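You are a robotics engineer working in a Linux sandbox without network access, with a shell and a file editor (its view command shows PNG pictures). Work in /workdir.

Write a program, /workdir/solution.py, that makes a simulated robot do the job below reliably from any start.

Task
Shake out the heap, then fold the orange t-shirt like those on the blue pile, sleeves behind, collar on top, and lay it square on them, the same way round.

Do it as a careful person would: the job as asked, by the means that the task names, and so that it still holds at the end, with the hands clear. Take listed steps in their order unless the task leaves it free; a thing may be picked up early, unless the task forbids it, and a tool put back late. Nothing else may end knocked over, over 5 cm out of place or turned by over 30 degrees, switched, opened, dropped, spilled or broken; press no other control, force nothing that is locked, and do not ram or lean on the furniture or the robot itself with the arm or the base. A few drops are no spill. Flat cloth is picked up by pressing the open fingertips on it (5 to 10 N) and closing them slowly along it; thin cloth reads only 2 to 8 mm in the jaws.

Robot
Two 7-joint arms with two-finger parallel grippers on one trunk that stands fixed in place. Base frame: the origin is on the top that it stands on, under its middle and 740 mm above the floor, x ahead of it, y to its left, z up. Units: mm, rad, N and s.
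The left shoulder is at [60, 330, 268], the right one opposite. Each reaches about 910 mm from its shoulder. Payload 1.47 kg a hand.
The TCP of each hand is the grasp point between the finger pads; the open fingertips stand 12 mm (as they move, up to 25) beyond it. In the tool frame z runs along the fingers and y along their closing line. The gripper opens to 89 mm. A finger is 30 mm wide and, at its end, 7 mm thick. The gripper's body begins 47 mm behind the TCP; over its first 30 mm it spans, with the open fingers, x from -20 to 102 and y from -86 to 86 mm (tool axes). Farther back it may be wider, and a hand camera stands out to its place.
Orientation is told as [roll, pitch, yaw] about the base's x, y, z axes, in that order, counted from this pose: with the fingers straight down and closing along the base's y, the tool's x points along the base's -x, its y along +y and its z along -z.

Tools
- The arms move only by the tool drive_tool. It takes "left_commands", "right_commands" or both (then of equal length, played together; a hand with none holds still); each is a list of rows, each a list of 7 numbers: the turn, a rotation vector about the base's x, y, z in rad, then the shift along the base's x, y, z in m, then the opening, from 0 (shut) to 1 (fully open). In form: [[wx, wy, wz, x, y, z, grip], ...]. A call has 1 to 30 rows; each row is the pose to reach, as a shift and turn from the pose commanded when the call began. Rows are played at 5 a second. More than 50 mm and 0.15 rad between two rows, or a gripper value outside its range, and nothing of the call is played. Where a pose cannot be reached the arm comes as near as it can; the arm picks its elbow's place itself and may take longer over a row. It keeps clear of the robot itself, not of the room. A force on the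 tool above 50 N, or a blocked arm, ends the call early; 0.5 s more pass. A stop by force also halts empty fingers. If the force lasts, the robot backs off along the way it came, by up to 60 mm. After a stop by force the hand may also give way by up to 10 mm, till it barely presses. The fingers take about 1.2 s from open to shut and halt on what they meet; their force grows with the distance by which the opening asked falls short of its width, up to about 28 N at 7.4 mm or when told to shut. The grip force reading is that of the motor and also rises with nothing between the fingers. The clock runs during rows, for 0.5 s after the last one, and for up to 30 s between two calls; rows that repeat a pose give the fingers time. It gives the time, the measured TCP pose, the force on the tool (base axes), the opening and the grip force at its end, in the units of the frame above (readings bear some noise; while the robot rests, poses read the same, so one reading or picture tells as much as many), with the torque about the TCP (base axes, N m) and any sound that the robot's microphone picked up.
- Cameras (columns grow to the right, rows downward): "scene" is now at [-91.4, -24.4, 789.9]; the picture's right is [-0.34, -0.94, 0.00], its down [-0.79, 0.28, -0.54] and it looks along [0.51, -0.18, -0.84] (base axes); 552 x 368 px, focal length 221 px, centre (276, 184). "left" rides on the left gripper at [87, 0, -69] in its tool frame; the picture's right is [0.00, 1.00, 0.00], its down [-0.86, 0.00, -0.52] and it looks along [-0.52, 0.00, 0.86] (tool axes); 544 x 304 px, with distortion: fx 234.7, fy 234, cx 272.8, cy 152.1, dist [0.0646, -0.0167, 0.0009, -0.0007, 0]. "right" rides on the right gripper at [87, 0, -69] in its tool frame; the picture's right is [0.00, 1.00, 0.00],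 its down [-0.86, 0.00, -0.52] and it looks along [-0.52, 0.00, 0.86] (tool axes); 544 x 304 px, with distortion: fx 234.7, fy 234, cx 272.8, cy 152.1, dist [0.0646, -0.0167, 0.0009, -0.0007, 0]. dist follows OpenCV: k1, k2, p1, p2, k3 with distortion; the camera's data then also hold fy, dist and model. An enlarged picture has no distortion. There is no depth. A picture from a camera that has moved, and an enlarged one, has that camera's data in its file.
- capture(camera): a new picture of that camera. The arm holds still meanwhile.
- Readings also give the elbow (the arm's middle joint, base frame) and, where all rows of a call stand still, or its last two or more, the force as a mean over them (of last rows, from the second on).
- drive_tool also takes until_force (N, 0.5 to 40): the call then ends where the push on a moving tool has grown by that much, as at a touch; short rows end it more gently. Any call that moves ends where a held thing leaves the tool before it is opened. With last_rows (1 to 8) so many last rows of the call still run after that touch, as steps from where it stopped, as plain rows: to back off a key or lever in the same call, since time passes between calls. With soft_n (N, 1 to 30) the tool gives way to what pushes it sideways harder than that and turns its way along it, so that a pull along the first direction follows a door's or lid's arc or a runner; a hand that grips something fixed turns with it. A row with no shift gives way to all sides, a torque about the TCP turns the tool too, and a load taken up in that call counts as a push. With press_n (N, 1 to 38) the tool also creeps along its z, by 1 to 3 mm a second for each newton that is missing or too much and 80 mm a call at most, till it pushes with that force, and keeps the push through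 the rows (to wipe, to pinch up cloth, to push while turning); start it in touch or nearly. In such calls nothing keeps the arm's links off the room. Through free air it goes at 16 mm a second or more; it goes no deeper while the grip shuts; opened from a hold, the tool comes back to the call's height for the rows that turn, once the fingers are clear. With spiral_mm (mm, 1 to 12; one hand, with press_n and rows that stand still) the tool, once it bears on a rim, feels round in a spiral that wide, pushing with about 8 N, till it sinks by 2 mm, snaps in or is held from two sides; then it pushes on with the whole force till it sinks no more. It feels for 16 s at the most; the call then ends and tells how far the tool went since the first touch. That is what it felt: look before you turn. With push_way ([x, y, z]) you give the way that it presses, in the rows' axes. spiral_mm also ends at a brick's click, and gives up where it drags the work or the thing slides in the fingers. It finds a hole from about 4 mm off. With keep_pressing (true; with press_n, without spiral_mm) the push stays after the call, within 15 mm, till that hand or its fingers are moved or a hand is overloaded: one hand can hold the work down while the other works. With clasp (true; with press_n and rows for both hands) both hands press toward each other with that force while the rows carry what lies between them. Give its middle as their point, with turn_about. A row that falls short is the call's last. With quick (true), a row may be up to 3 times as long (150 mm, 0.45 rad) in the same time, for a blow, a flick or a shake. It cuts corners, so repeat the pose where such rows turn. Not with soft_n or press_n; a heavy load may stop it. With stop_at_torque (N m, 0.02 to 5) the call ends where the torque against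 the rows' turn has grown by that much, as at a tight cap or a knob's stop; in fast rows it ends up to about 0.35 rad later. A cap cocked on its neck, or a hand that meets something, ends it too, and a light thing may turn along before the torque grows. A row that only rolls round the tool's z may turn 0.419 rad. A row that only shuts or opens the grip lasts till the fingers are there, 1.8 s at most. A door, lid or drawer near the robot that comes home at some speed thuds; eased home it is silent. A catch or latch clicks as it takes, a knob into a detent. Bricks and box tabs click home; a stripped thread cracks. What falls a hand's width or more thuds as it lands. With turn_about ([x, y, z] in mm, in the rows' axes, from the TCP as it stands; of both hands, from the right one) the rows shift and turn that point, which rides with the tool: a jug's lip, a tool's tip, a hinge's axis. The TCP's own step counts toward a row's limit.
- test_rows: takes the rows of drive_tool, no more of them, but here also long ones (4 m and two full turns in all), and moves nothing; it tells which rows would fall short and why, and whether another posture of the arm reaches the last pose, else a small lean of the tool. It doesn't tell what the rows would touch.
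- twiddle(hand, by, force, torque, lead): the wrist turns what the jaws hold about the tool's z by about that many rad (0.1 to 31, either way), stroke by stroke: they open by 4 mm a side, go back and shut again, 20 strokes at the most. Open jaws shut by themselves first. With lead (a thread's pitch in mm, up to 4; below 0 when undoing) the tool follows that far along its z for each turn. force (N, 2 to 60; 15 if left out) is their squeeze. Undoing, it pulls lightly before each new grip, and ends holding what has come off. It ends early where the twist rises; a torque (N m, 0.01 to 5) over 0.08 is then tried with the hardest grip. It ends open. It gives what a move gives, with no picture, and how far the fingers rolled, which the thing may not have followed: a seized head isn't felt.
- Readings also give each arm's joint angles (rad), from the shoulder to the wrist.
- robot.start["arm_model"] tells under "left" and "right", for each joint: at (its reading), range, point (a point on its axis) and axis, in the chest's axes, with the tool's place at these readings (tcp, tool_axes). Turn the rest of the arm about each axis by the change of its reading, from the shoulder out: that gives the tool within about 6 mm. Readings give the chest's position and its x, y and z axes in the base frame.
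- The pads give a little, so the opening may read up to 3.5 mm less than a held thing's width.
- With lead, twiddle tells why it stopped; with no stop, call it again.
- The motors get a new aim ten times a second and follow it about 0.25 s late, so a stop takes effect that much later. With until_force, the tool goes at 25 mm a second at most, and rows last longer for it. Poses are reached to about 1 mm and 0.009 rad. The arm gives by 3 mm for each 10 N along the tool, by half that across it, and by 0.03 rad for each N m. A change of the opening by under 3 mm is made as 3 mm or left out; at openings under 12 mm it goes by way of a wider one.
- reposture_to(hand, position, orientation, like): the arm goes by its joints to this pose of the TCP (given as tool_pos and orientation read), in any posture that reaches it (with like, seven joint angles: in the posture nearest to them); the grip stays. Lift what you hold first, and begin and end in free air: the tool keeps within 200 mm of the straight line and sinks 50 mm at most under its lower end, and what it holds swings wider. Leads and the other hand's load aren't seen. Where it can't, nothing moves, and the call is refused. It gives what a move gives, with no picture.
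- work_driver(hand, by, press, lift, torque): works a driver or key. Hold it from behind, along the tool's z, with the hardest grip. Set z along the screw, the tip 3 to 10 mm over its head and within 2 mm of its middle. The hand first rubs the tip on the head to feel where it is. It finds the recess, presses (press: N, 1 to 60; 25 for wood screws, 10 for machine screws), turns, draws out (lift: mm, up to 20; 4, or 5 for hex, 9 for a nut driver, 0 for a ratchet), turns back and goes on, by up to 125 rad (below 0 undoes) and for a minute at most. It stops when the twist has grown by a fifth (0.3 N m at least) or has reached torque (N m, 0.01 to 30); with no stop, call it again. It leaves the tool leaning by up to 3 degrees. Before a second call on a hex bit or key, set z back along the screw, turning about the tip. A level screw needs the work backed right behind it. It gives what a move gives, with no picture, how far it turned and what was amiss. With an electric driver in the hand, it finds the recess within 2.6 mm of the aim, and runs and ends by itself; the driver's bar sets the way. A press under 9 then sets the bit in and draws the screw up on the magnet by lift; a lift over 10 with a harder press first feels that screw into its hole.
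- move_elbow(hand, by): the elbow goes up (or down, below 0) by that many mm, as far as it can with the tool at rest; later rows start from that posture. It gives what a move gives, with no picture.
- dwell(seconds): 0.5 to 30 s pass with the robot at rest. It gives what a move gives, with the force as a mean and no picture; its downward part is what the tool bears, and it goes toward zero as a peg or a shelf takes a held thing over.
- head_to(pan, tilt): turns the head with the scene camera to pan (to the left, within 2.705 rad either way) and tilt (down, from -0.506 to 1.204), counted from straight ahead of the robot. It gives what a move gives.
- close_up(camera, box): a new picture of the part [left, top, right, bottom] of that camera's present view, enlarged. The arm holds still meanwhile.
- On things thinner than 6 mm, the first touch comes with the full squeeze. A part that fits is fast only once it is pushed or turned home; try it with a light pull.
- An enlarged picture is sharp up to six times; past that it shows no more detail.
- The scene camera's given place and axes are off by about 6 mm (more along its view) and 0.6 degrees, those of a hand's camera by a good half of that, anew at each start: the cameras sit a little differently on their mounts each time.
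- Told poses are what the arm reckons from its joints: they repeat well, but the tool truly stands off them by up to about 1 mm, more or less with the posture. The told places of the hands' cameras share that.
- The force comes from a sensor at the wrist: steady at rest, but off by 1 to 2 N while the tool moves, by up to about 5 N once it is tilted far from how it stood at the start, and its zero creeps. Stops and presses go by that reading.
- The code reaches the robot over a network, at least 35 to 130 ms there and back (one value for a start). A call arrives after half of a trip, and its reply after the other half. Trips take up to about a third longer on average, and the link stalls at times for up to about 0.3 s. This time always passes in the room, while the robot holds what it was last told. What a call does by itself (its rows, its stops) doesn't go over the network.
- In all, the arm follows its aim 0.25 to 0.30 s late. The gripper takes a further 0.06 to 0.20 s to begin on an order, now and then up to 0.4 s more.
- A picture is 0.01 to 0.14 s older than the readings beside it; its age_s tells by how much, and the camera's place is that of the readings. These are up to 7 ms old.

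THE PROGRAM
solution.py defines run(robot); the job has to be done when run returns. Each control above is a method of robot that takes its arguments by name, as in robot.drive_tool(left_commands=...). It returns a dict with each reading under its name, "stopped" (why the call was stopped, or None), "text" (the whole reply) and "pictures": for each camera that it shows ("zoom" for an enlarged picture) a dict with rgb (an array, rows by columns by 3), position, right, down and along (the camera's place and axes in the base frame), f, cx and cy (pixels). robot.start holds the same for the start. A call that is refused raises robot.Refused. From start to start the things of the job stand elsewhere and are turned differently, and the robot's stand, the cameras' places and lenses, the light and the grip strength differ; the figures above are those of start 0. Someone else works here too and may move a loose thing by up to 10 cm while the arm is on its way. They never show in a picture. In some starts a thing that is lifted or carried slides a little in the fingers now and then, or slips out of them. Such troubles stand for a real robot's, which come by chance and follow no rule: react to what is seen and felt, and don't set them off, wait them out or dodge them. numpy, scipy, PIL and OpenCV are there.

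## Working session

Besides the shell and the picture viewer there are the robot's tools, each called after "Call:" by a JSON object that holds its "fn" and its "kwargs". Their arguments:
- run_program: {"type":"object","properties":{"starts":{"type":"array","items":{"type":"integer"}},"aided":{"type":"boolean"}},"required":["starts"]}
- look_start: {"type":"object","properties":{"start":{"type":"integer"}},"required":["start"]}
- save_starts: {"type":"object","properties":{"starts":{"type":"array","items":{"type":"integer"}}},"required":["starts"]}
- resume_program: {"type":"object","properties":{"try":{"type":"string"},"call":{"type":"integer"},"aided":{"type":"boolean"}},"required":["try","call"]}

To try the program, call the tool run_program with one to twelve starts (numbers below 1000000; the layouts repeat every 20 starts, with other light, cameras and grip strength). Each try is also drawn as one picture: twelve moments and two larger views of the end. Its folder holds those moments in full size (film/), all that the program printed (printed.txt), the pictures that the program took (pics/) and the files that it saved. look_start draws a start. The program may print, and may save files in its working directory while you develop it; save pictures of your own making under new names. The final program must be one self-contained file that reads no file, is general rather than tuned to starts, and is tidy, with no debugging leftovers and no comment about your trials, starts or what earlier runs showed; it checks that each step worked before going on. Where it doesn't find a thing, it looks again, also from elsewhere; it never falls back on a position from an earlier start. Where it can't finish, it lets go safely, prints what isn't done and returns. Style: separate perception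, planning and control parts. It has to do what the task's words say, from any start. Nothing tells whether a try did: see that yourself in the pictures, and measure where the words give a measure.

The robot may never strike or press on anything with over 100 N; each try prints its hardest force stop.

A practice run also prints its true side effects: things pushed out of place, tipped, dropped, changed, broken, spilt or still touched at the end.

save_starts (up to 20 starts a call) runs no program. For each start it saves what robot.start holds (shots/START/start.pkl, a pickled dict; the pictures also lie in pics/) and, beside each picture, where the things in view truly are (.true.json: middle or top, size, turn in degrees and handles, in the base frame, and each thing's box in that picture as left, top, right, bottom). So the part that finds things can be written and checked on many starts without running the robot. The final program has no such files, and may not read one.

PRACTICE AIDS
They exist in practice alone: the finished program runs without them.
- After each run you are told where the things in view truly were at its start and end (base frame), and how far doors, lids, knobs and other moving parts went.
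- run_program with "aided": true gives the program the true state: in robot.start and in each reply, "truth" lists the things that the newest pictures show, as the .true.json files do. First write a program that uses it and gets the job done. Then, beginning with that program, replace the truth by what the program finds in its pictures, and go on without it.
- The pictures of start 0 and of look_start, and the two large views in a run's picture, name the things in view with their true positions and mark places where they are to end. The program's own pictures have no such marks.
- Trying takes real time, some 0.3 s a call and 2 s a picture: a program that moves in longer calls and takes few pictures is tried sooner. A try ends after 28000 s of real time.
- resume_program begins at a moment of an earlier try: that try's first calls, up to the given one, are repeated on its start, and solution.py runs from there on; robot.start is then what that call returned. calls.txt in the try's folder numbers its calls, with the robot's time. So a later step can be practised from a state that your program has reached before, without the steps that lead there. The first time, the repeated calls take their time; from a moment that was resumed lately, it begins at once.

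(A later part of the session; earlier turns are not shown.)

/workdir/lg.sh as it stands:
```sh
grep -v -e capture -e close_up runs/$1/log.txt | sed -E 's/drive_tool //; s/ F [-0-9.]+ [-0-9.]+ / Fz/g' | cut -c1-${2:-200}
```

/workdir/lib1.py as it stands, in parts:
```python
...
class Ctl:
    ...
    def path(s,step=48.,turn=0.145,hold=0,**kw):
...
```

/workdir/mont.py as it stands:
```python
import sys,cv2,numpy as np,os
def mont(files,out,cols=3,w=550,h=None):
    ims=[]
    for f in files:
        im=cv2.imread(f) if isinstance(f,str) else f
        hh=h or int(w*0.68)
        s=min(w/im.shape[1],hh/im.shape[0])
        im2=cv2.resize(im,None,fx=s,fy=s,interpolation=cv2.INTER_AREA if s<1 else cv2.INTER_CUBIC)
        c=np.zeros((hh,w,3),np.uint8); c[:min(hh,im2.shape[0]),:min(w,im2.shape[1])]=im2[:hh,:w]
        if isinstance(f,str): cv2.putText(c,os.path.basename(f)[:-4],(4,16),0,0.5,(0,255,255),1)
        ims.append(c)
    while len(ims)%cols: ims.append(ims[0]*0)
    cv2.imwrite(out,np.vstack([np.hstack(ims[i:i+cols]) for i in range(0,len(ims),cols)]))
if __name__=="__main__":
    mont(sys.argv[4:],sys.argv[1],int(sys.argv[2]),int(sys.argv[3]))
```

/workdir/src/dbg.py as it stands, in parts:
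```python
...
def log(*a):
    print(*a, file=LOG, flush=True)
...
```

View /workdir/tmp/m.png

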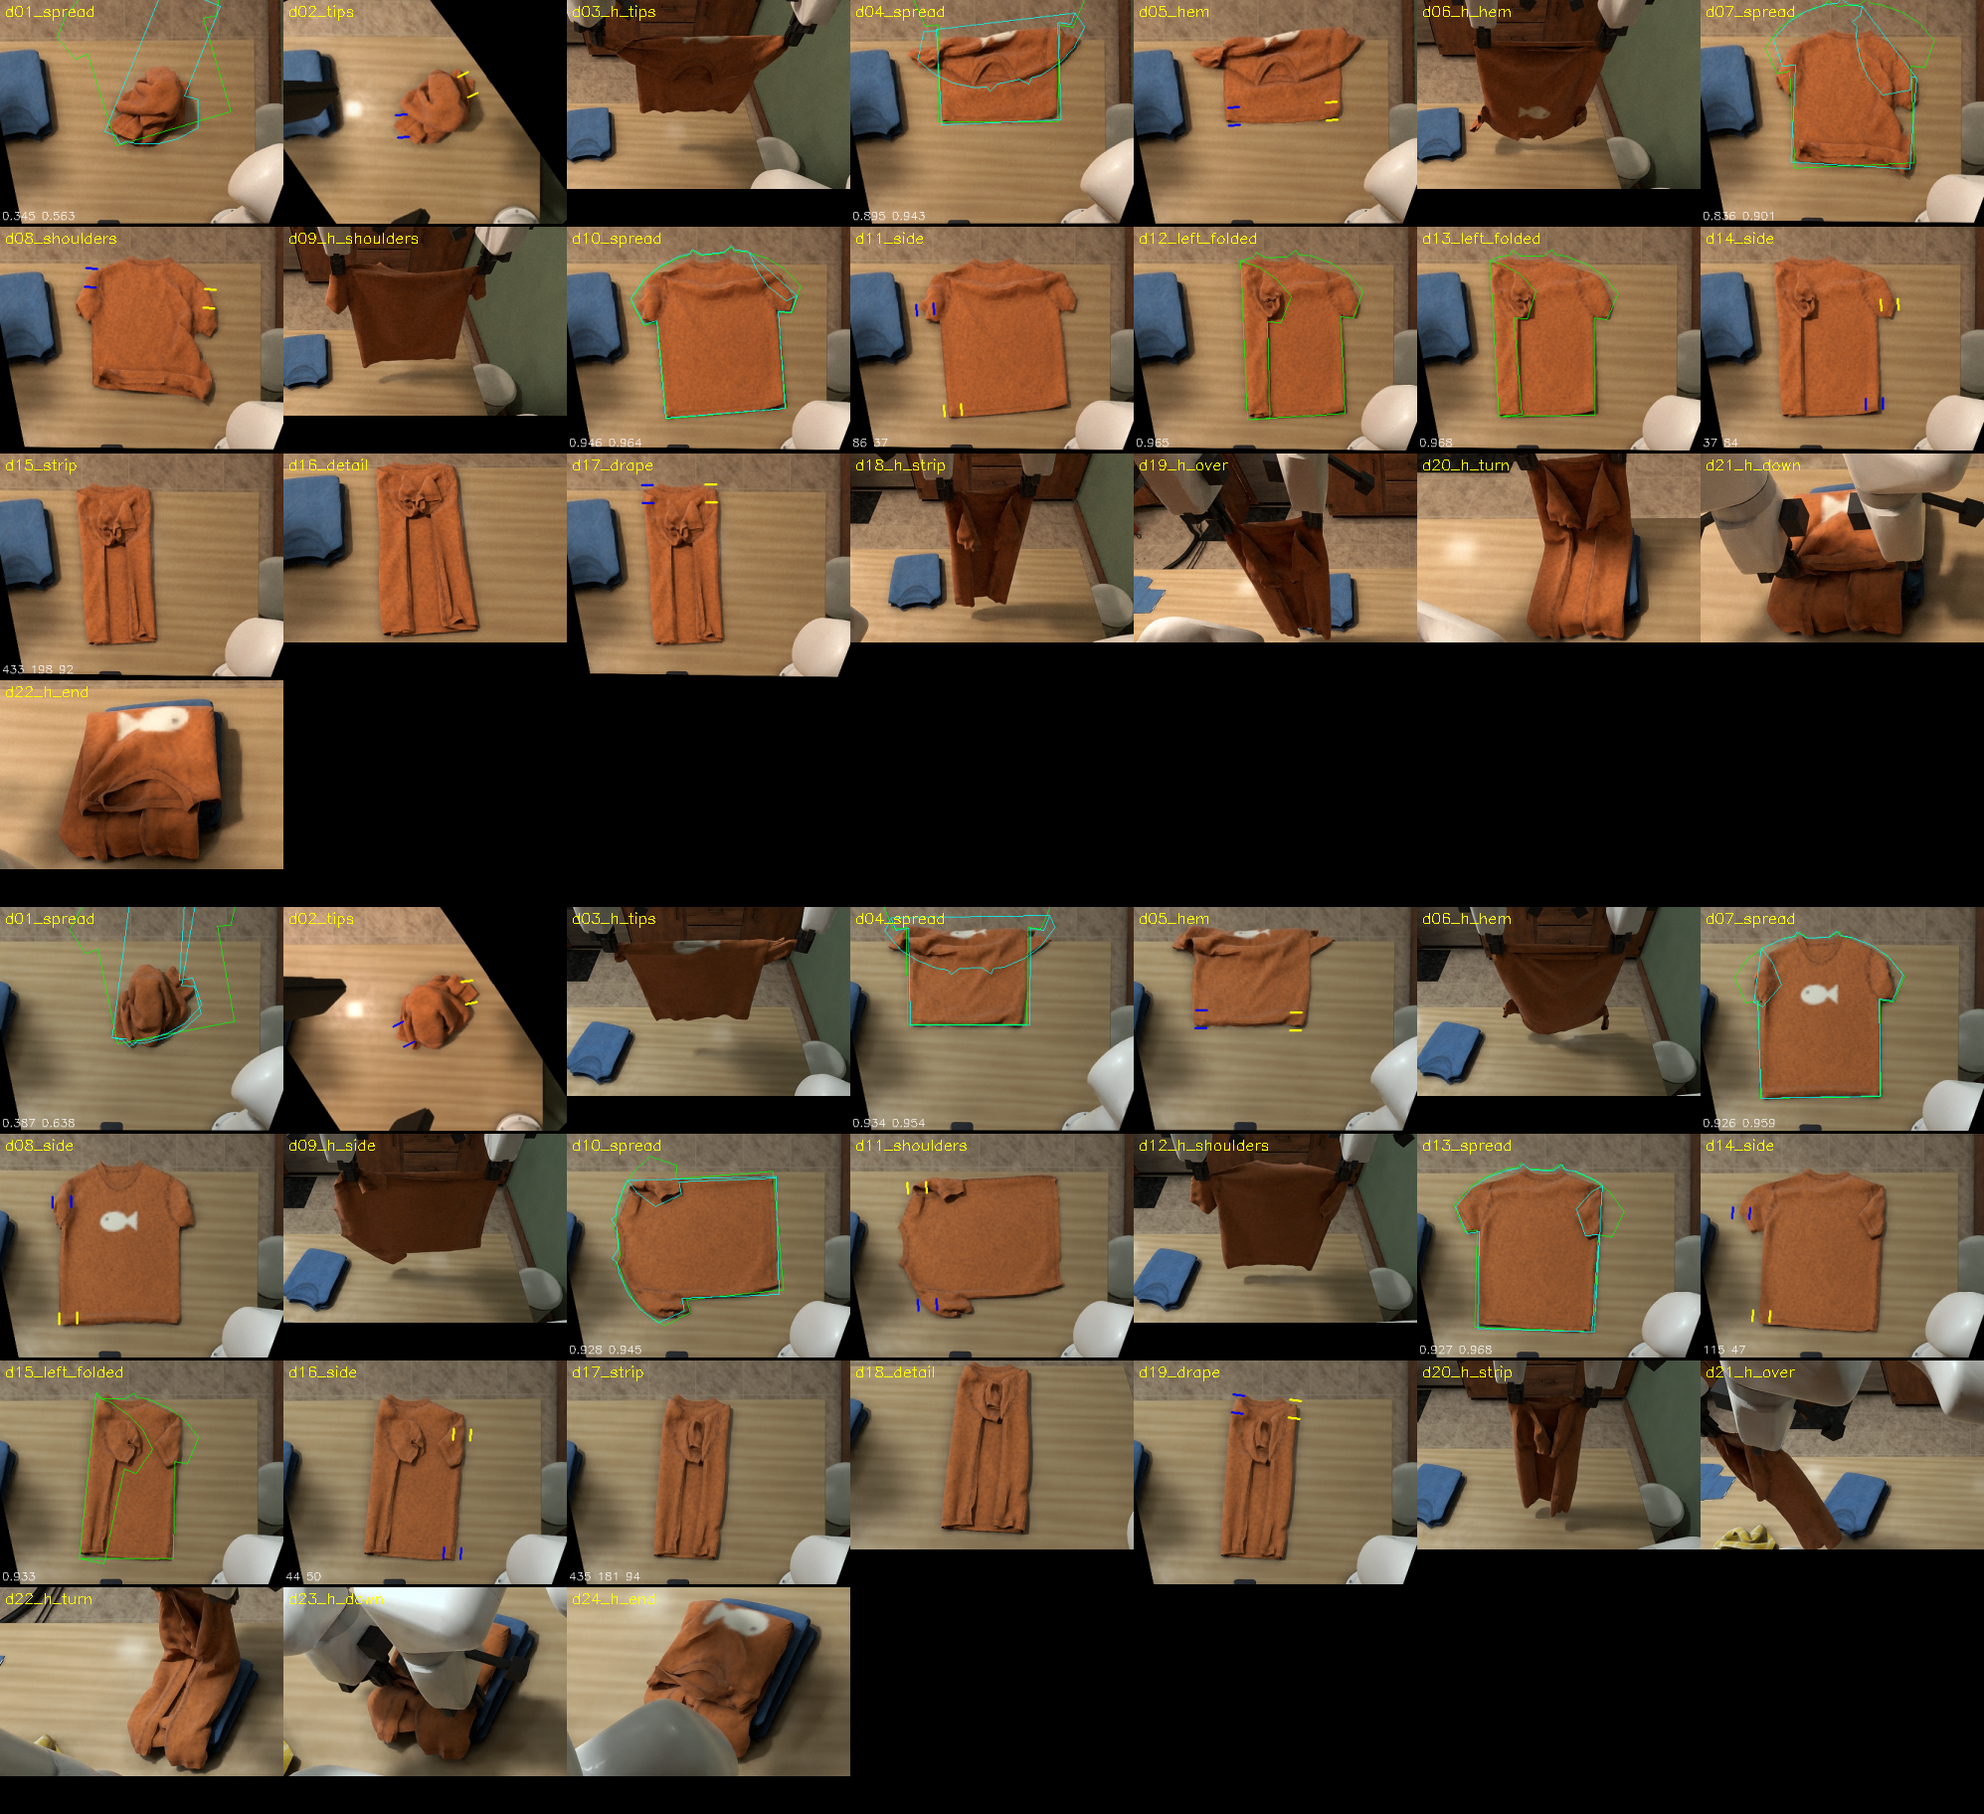

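View /workdir/tmp/m2.png

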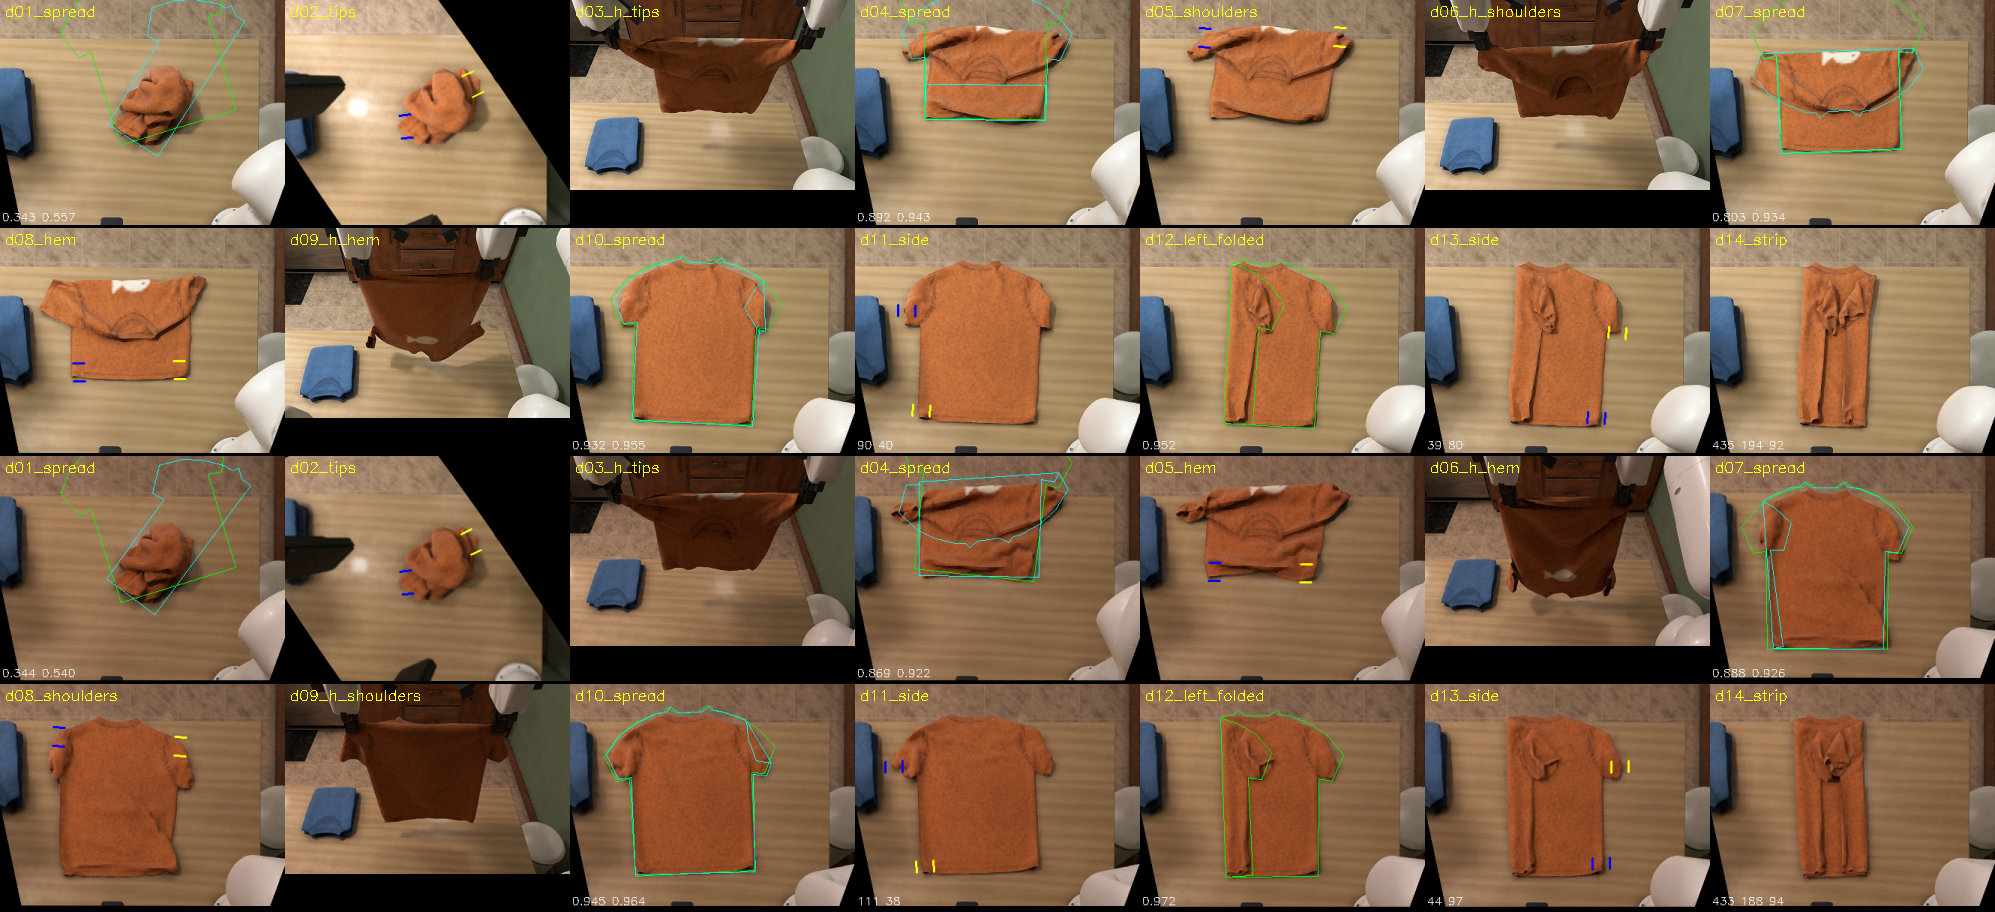

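```bash
cd /workdir && python3 -c "
import cv2;im=cv2.imread('runs/011_start43/film.png');print(im.shape)
h=im.shape[0]; cv2.imwrite('tmp/m2.png',im[int(h*0.58):])"; python3 mont.py tmp/m.png 3 660 runs/011_start0/d17*.png runs/011_start0/d18*.png runs/011_start0/pics/087_left.png runs/011_start43/d2[12]*.png $(ls runs/011_start43/pics/*left.png | tail -1) runs/011_start85/d2[34]*.png $(ls runs/011_start85/pics/*left.png | tail -1); cat kin.py
```

```text
(1000, 1280, 3)
import pickle,numpy as np
from scipy.spatial.transform import Rotation as Rot
from scipy.optimize import least_squares
M=pickle.load(open('/workdir/shots/0/start.pkl','rb'))['arm_model']
def fk(h,q):
    m=M[h];R=np.eye(3);t=np.zeros(3);pts=[]
    for i in range(7):
        p=np.array(m['point'][i]);a=np.array(m['axis'][i]);a=a/np.linalg.norm(a)
        pts.append(R@p+t+[0,0,268])
        Ri=Rot.from_rotvec(a*(q[i]-m['at'][i])).as_matrix()
        t=t+R@(p-Ri@p);R=R@Ri
    return R@np.array(m['tcp'])+t+[0,0,268],R@np.array(m['tool_axes']).T,np.array(pts)
if __name__=='__main__':
    for h in M:
        p,R,pts=fk(h,np.zeros(7));print(h,p.round(),R.round(2),pts.round())
```

View /workdir/tmp/m.png

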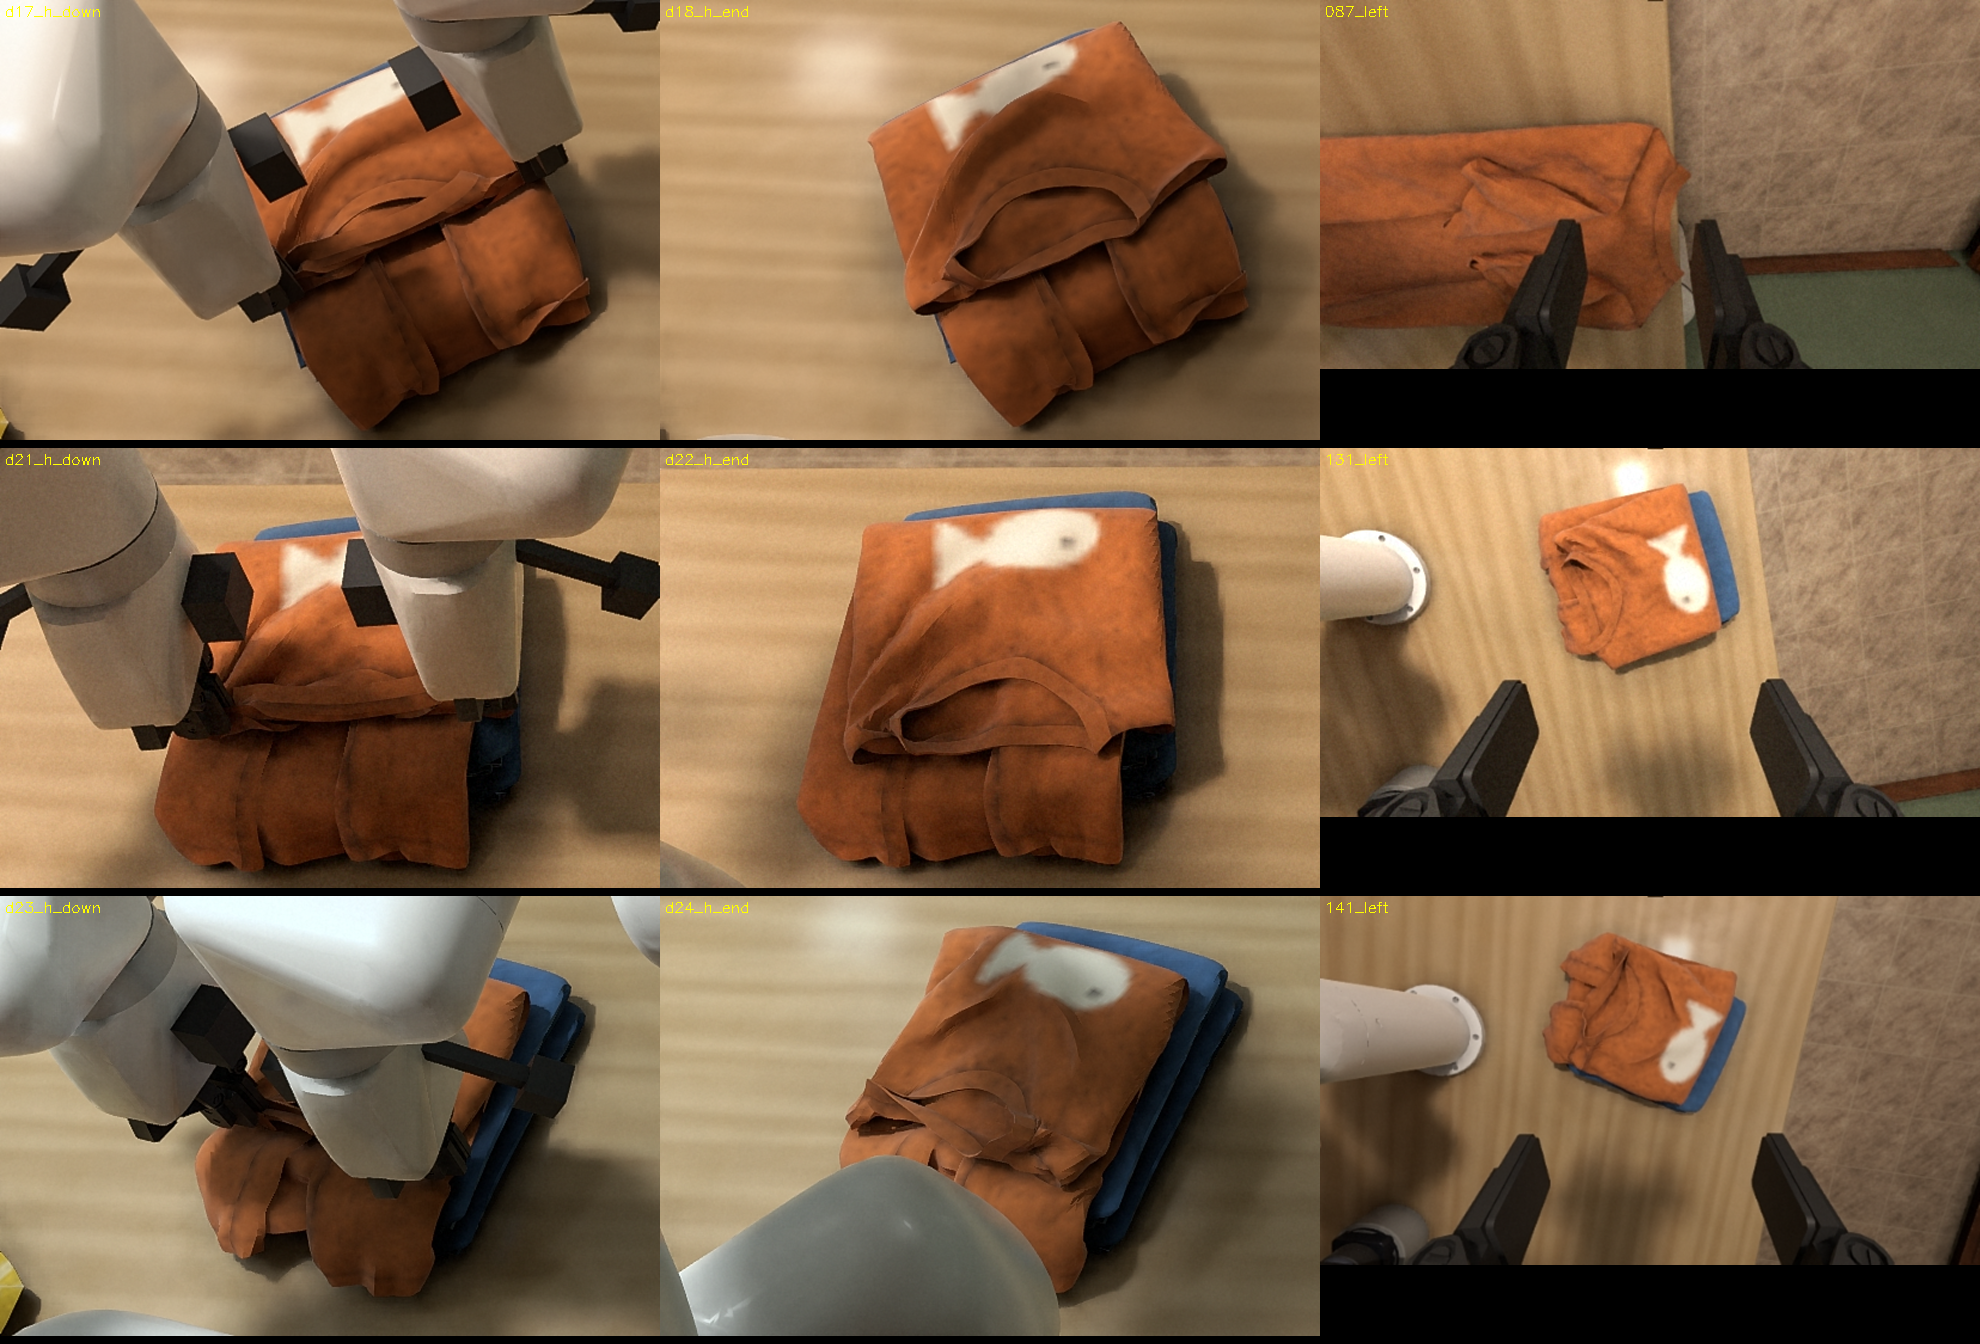

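View /workdir/tmp/m2.png

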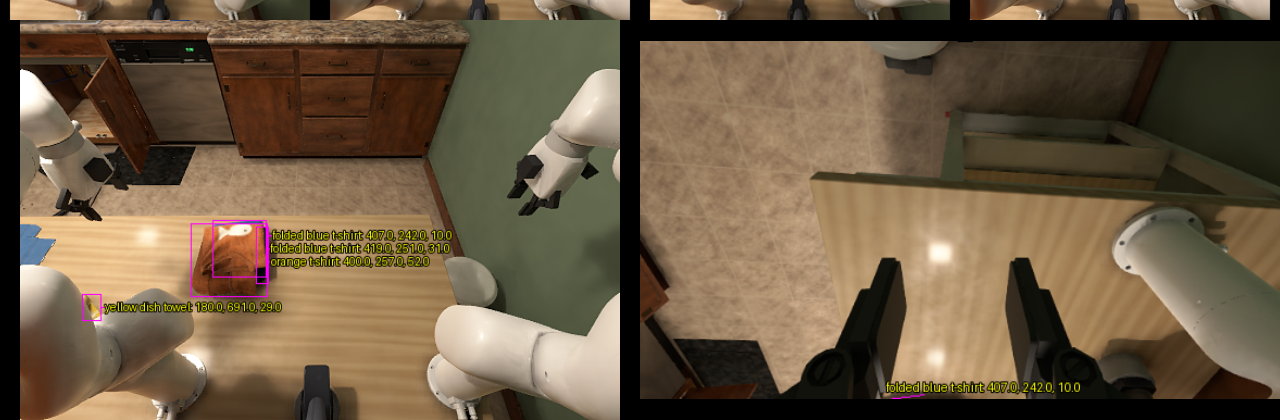

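```bash
cd /workdir && python3 mont.py tmp/m.png 3 660 runs/011_start0/d1[246]*.png runs/011_start43/d1[68]*.png runs/011_start43/d20*.png runs/011_start85/d18*.png runs/011_start85/d2[02]*.png; cat > tmp/elb.py <<'E'
import sys,re,glob; sys.path.insert(0,'/workdir')
import numpy as np, kin
for d in sys.argv[1:]:
    out=[]
    for line in open(d+'/log.txt'):
        for h,part in zip(('left','right'),line.split('|')[1:]):
            q=np.array(part.split(' q ')[1].split()[:7],float); p,R,pts=kin.fk(h,q); e=pts[3]
            if e[0]<-95 or (h=='right' and e[1]<-470): out.append(f"{line.split()[0]}{h[0]} {part.split(' F')[0][2:]} e{e.round().astype(int).tolist()}")
    print(d,*out[:12],sep='\n   ')
E
python3 tmp/elb.py runs/011_start{0,43,85,66,112}; grep -h -e "TRUTH strip" -e "TRUTH over" runs/011_start{43,85}/log.txt | cut -c1-130; sh lg.sh 011_start43 170 | sed -n '/SHOW 17/,/TROUBLE/p' | grep '^\['
```

```text
runs/011_start0
   [41]r 180 -156 153 e[-121, -355, 503]
   [44]r 189 123 130 e[-104, -181, 467]
runs/011_start43
   [64]r 193 -61 149 e[-131, -308, 496]
runs/011_start85
   [110]l 304 463 178 e[-111, 395, 503]
runs/011_start66
   [40]r 180 -146 154 e[-117, -373, 503]
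   [77]l 207 106 221 e[-164, 266, 454]
   [77]r 207 -159 223 e[-145, -296, 482]
   [78]l 208 107 220 e[-162, 270, 457]
   [78]r 208 -159 224 e[-140, -276, 482]
   [79]l 211 108 220 e[-142, 272, 479]
   [79]r 208 -159 223 e[-140, -276, 482]
runs/011_start112
   [121]r 528 -396 33 e[167, -565, 416]
   [122]r 550 -397 132 e[163, -543, 449]
   [123]r 381 -480 300 e[-29, -545, 454]
   [155]l 227 -4 221 e[-120, 246, 489]
   [155]r 195 -347 221 e[-39, -560, 430]
   [156]l 205 -74 131 e[-111, 201, 475]
   [156]r 168 -328 169 e[-20, -584, 401]
   [157]l 206 -73 170 e[-108, 203, 479]
   [157]r 169 -328 170 e[-20, -584, 401]
   [158]r 380 -480 300 e[4, -588, 405]
  TRUTH strip [[182, -67, 12], [173, 9, 15], [483, 15, 11], [481, -57, 19]] neck [592.0, -2.0, 2.0] open 0.54 top 38.0 {}
  TRUTH strip [[309, -17, 80], [274, 39, 84], [299, 44, 376], [314, -84, 384]] neck [349.0, -17.0, 475.0] open 0.09 top 487.0 {}
  TRUTH over [[286, 260, 75], [258, 303, 70], [264, 297, 365], [283, 171, 375]] neck [315.0, 235.0, 465.0] open 0.08 top 477.0 {}
  TRUTH strip [[159, -37, 18], [164, 13, 12], [451, -42, 14], [468, -114, 10]] neck [578.0, -42.0, 2.0] open 0.51 top 32.0 {}
  TRUTH strip [[240, -58, 83], [304, -15, 73], [294, -28, 349], [322, -91, 378]] neck [335.0, -23.0, 470.0] open 0.09 top 482.0 {}
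  TRUTH over [[162, 422, 87], [245, 420, 63], [219, 429, 337], [230, 367, 375]] neck [260.0, 421.0, 466.0] open 0.1 top 490.0 {}
[88] t=149.4 real=3  |l 570 81 130 Fz0.2 w42.0 q -0.3 0.6 1.0 1.7 -0.6 1.1 2.4 |r 572 -87 131 Fz-0.1 w42.0 q 0.1 0.5 0.4 1.8 -0.2 1.0 2.1
[91] t=151.1 real=4  |l 566 84 33 Fz0.6 w41.5 q -0.2 0.8 0.8 1.8 -0.7 0.9 2.5 |r 578 -84 33 Fz0.3 w42.0 q 0.1 0.6 0.4 1.8 -0.3 0.8 2.2
[92] t=158.9 real=66  |l 566 81 29 Fz7.0 w4.1 q -0.2 0.8 0.8 1.8 -0.7 0.9 2.5 |r 579 -83 29 Fz6.4 w2.9 q 0.1 0.6 0.4 1.8 -0.3 0.8 2.2
[93] t=163.0 real=30  |l 332 74 493 Fz-0.1 w3.5 q -1.3 0.3 2.3 1.5 -0.2 1.9 2.6 |r 343 -94 493 Fz-0.4 w2.3 q 0.1 -0.2 0.5 1.5 0.1 1.9 2.1
[95] t=166.2 real=19  |l 295 324 483 Fz0.0 w3.5 q -1.6 1.0 2.6 1.8 -0.5 2.2 2.5 |r 311 157 482 Fz-0.5 w2.3 q 0.5 0.3 0.8 1.0 -0.3 1.7 2.7
[97] t=170.2 real=30  |l 533 350 239 Fz0.1 w3.5 q -1.3 1.1 1.9 1.9 -1.1 1.7 2.3 |r 548 182 238 Fz-0.6 w2.3 q 0.5 0.8 0.6 1.0 -0.5 1.3 2.5
[99] t=173.1 real=27  |l 350 329 84 Fz2.3 w4.1 q -1.8 1.4 1.8 2.7 -1.3 1.5 2.6 |r 366 162 82 Fz0.5 w2.3 q 0.4 0.7 0.7 1.7 -0.5 1.0 2.8
[101] t=175.2 real=21  |l 331 328 183 Fz0.1 w36.0 q -1.8 1.4 2.2 2.6 -0.9 1.7 2.6 |r 348 160 182 Fz-0.8 w36.0 q 0.4 0.5 0.8 1.7 -0.4 1.1 2.8
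[102] t=176.6 real=3  |l 364 271 244 Fz0.2 w62.9 q -1.5 1.1 2.3 2.4 -0.9 1.7 2.6 |r 348 160 182 Fz-0.1 w36.0 q 0.4 0.5 0.8 1.7 -0.4 1.1 2.8
```

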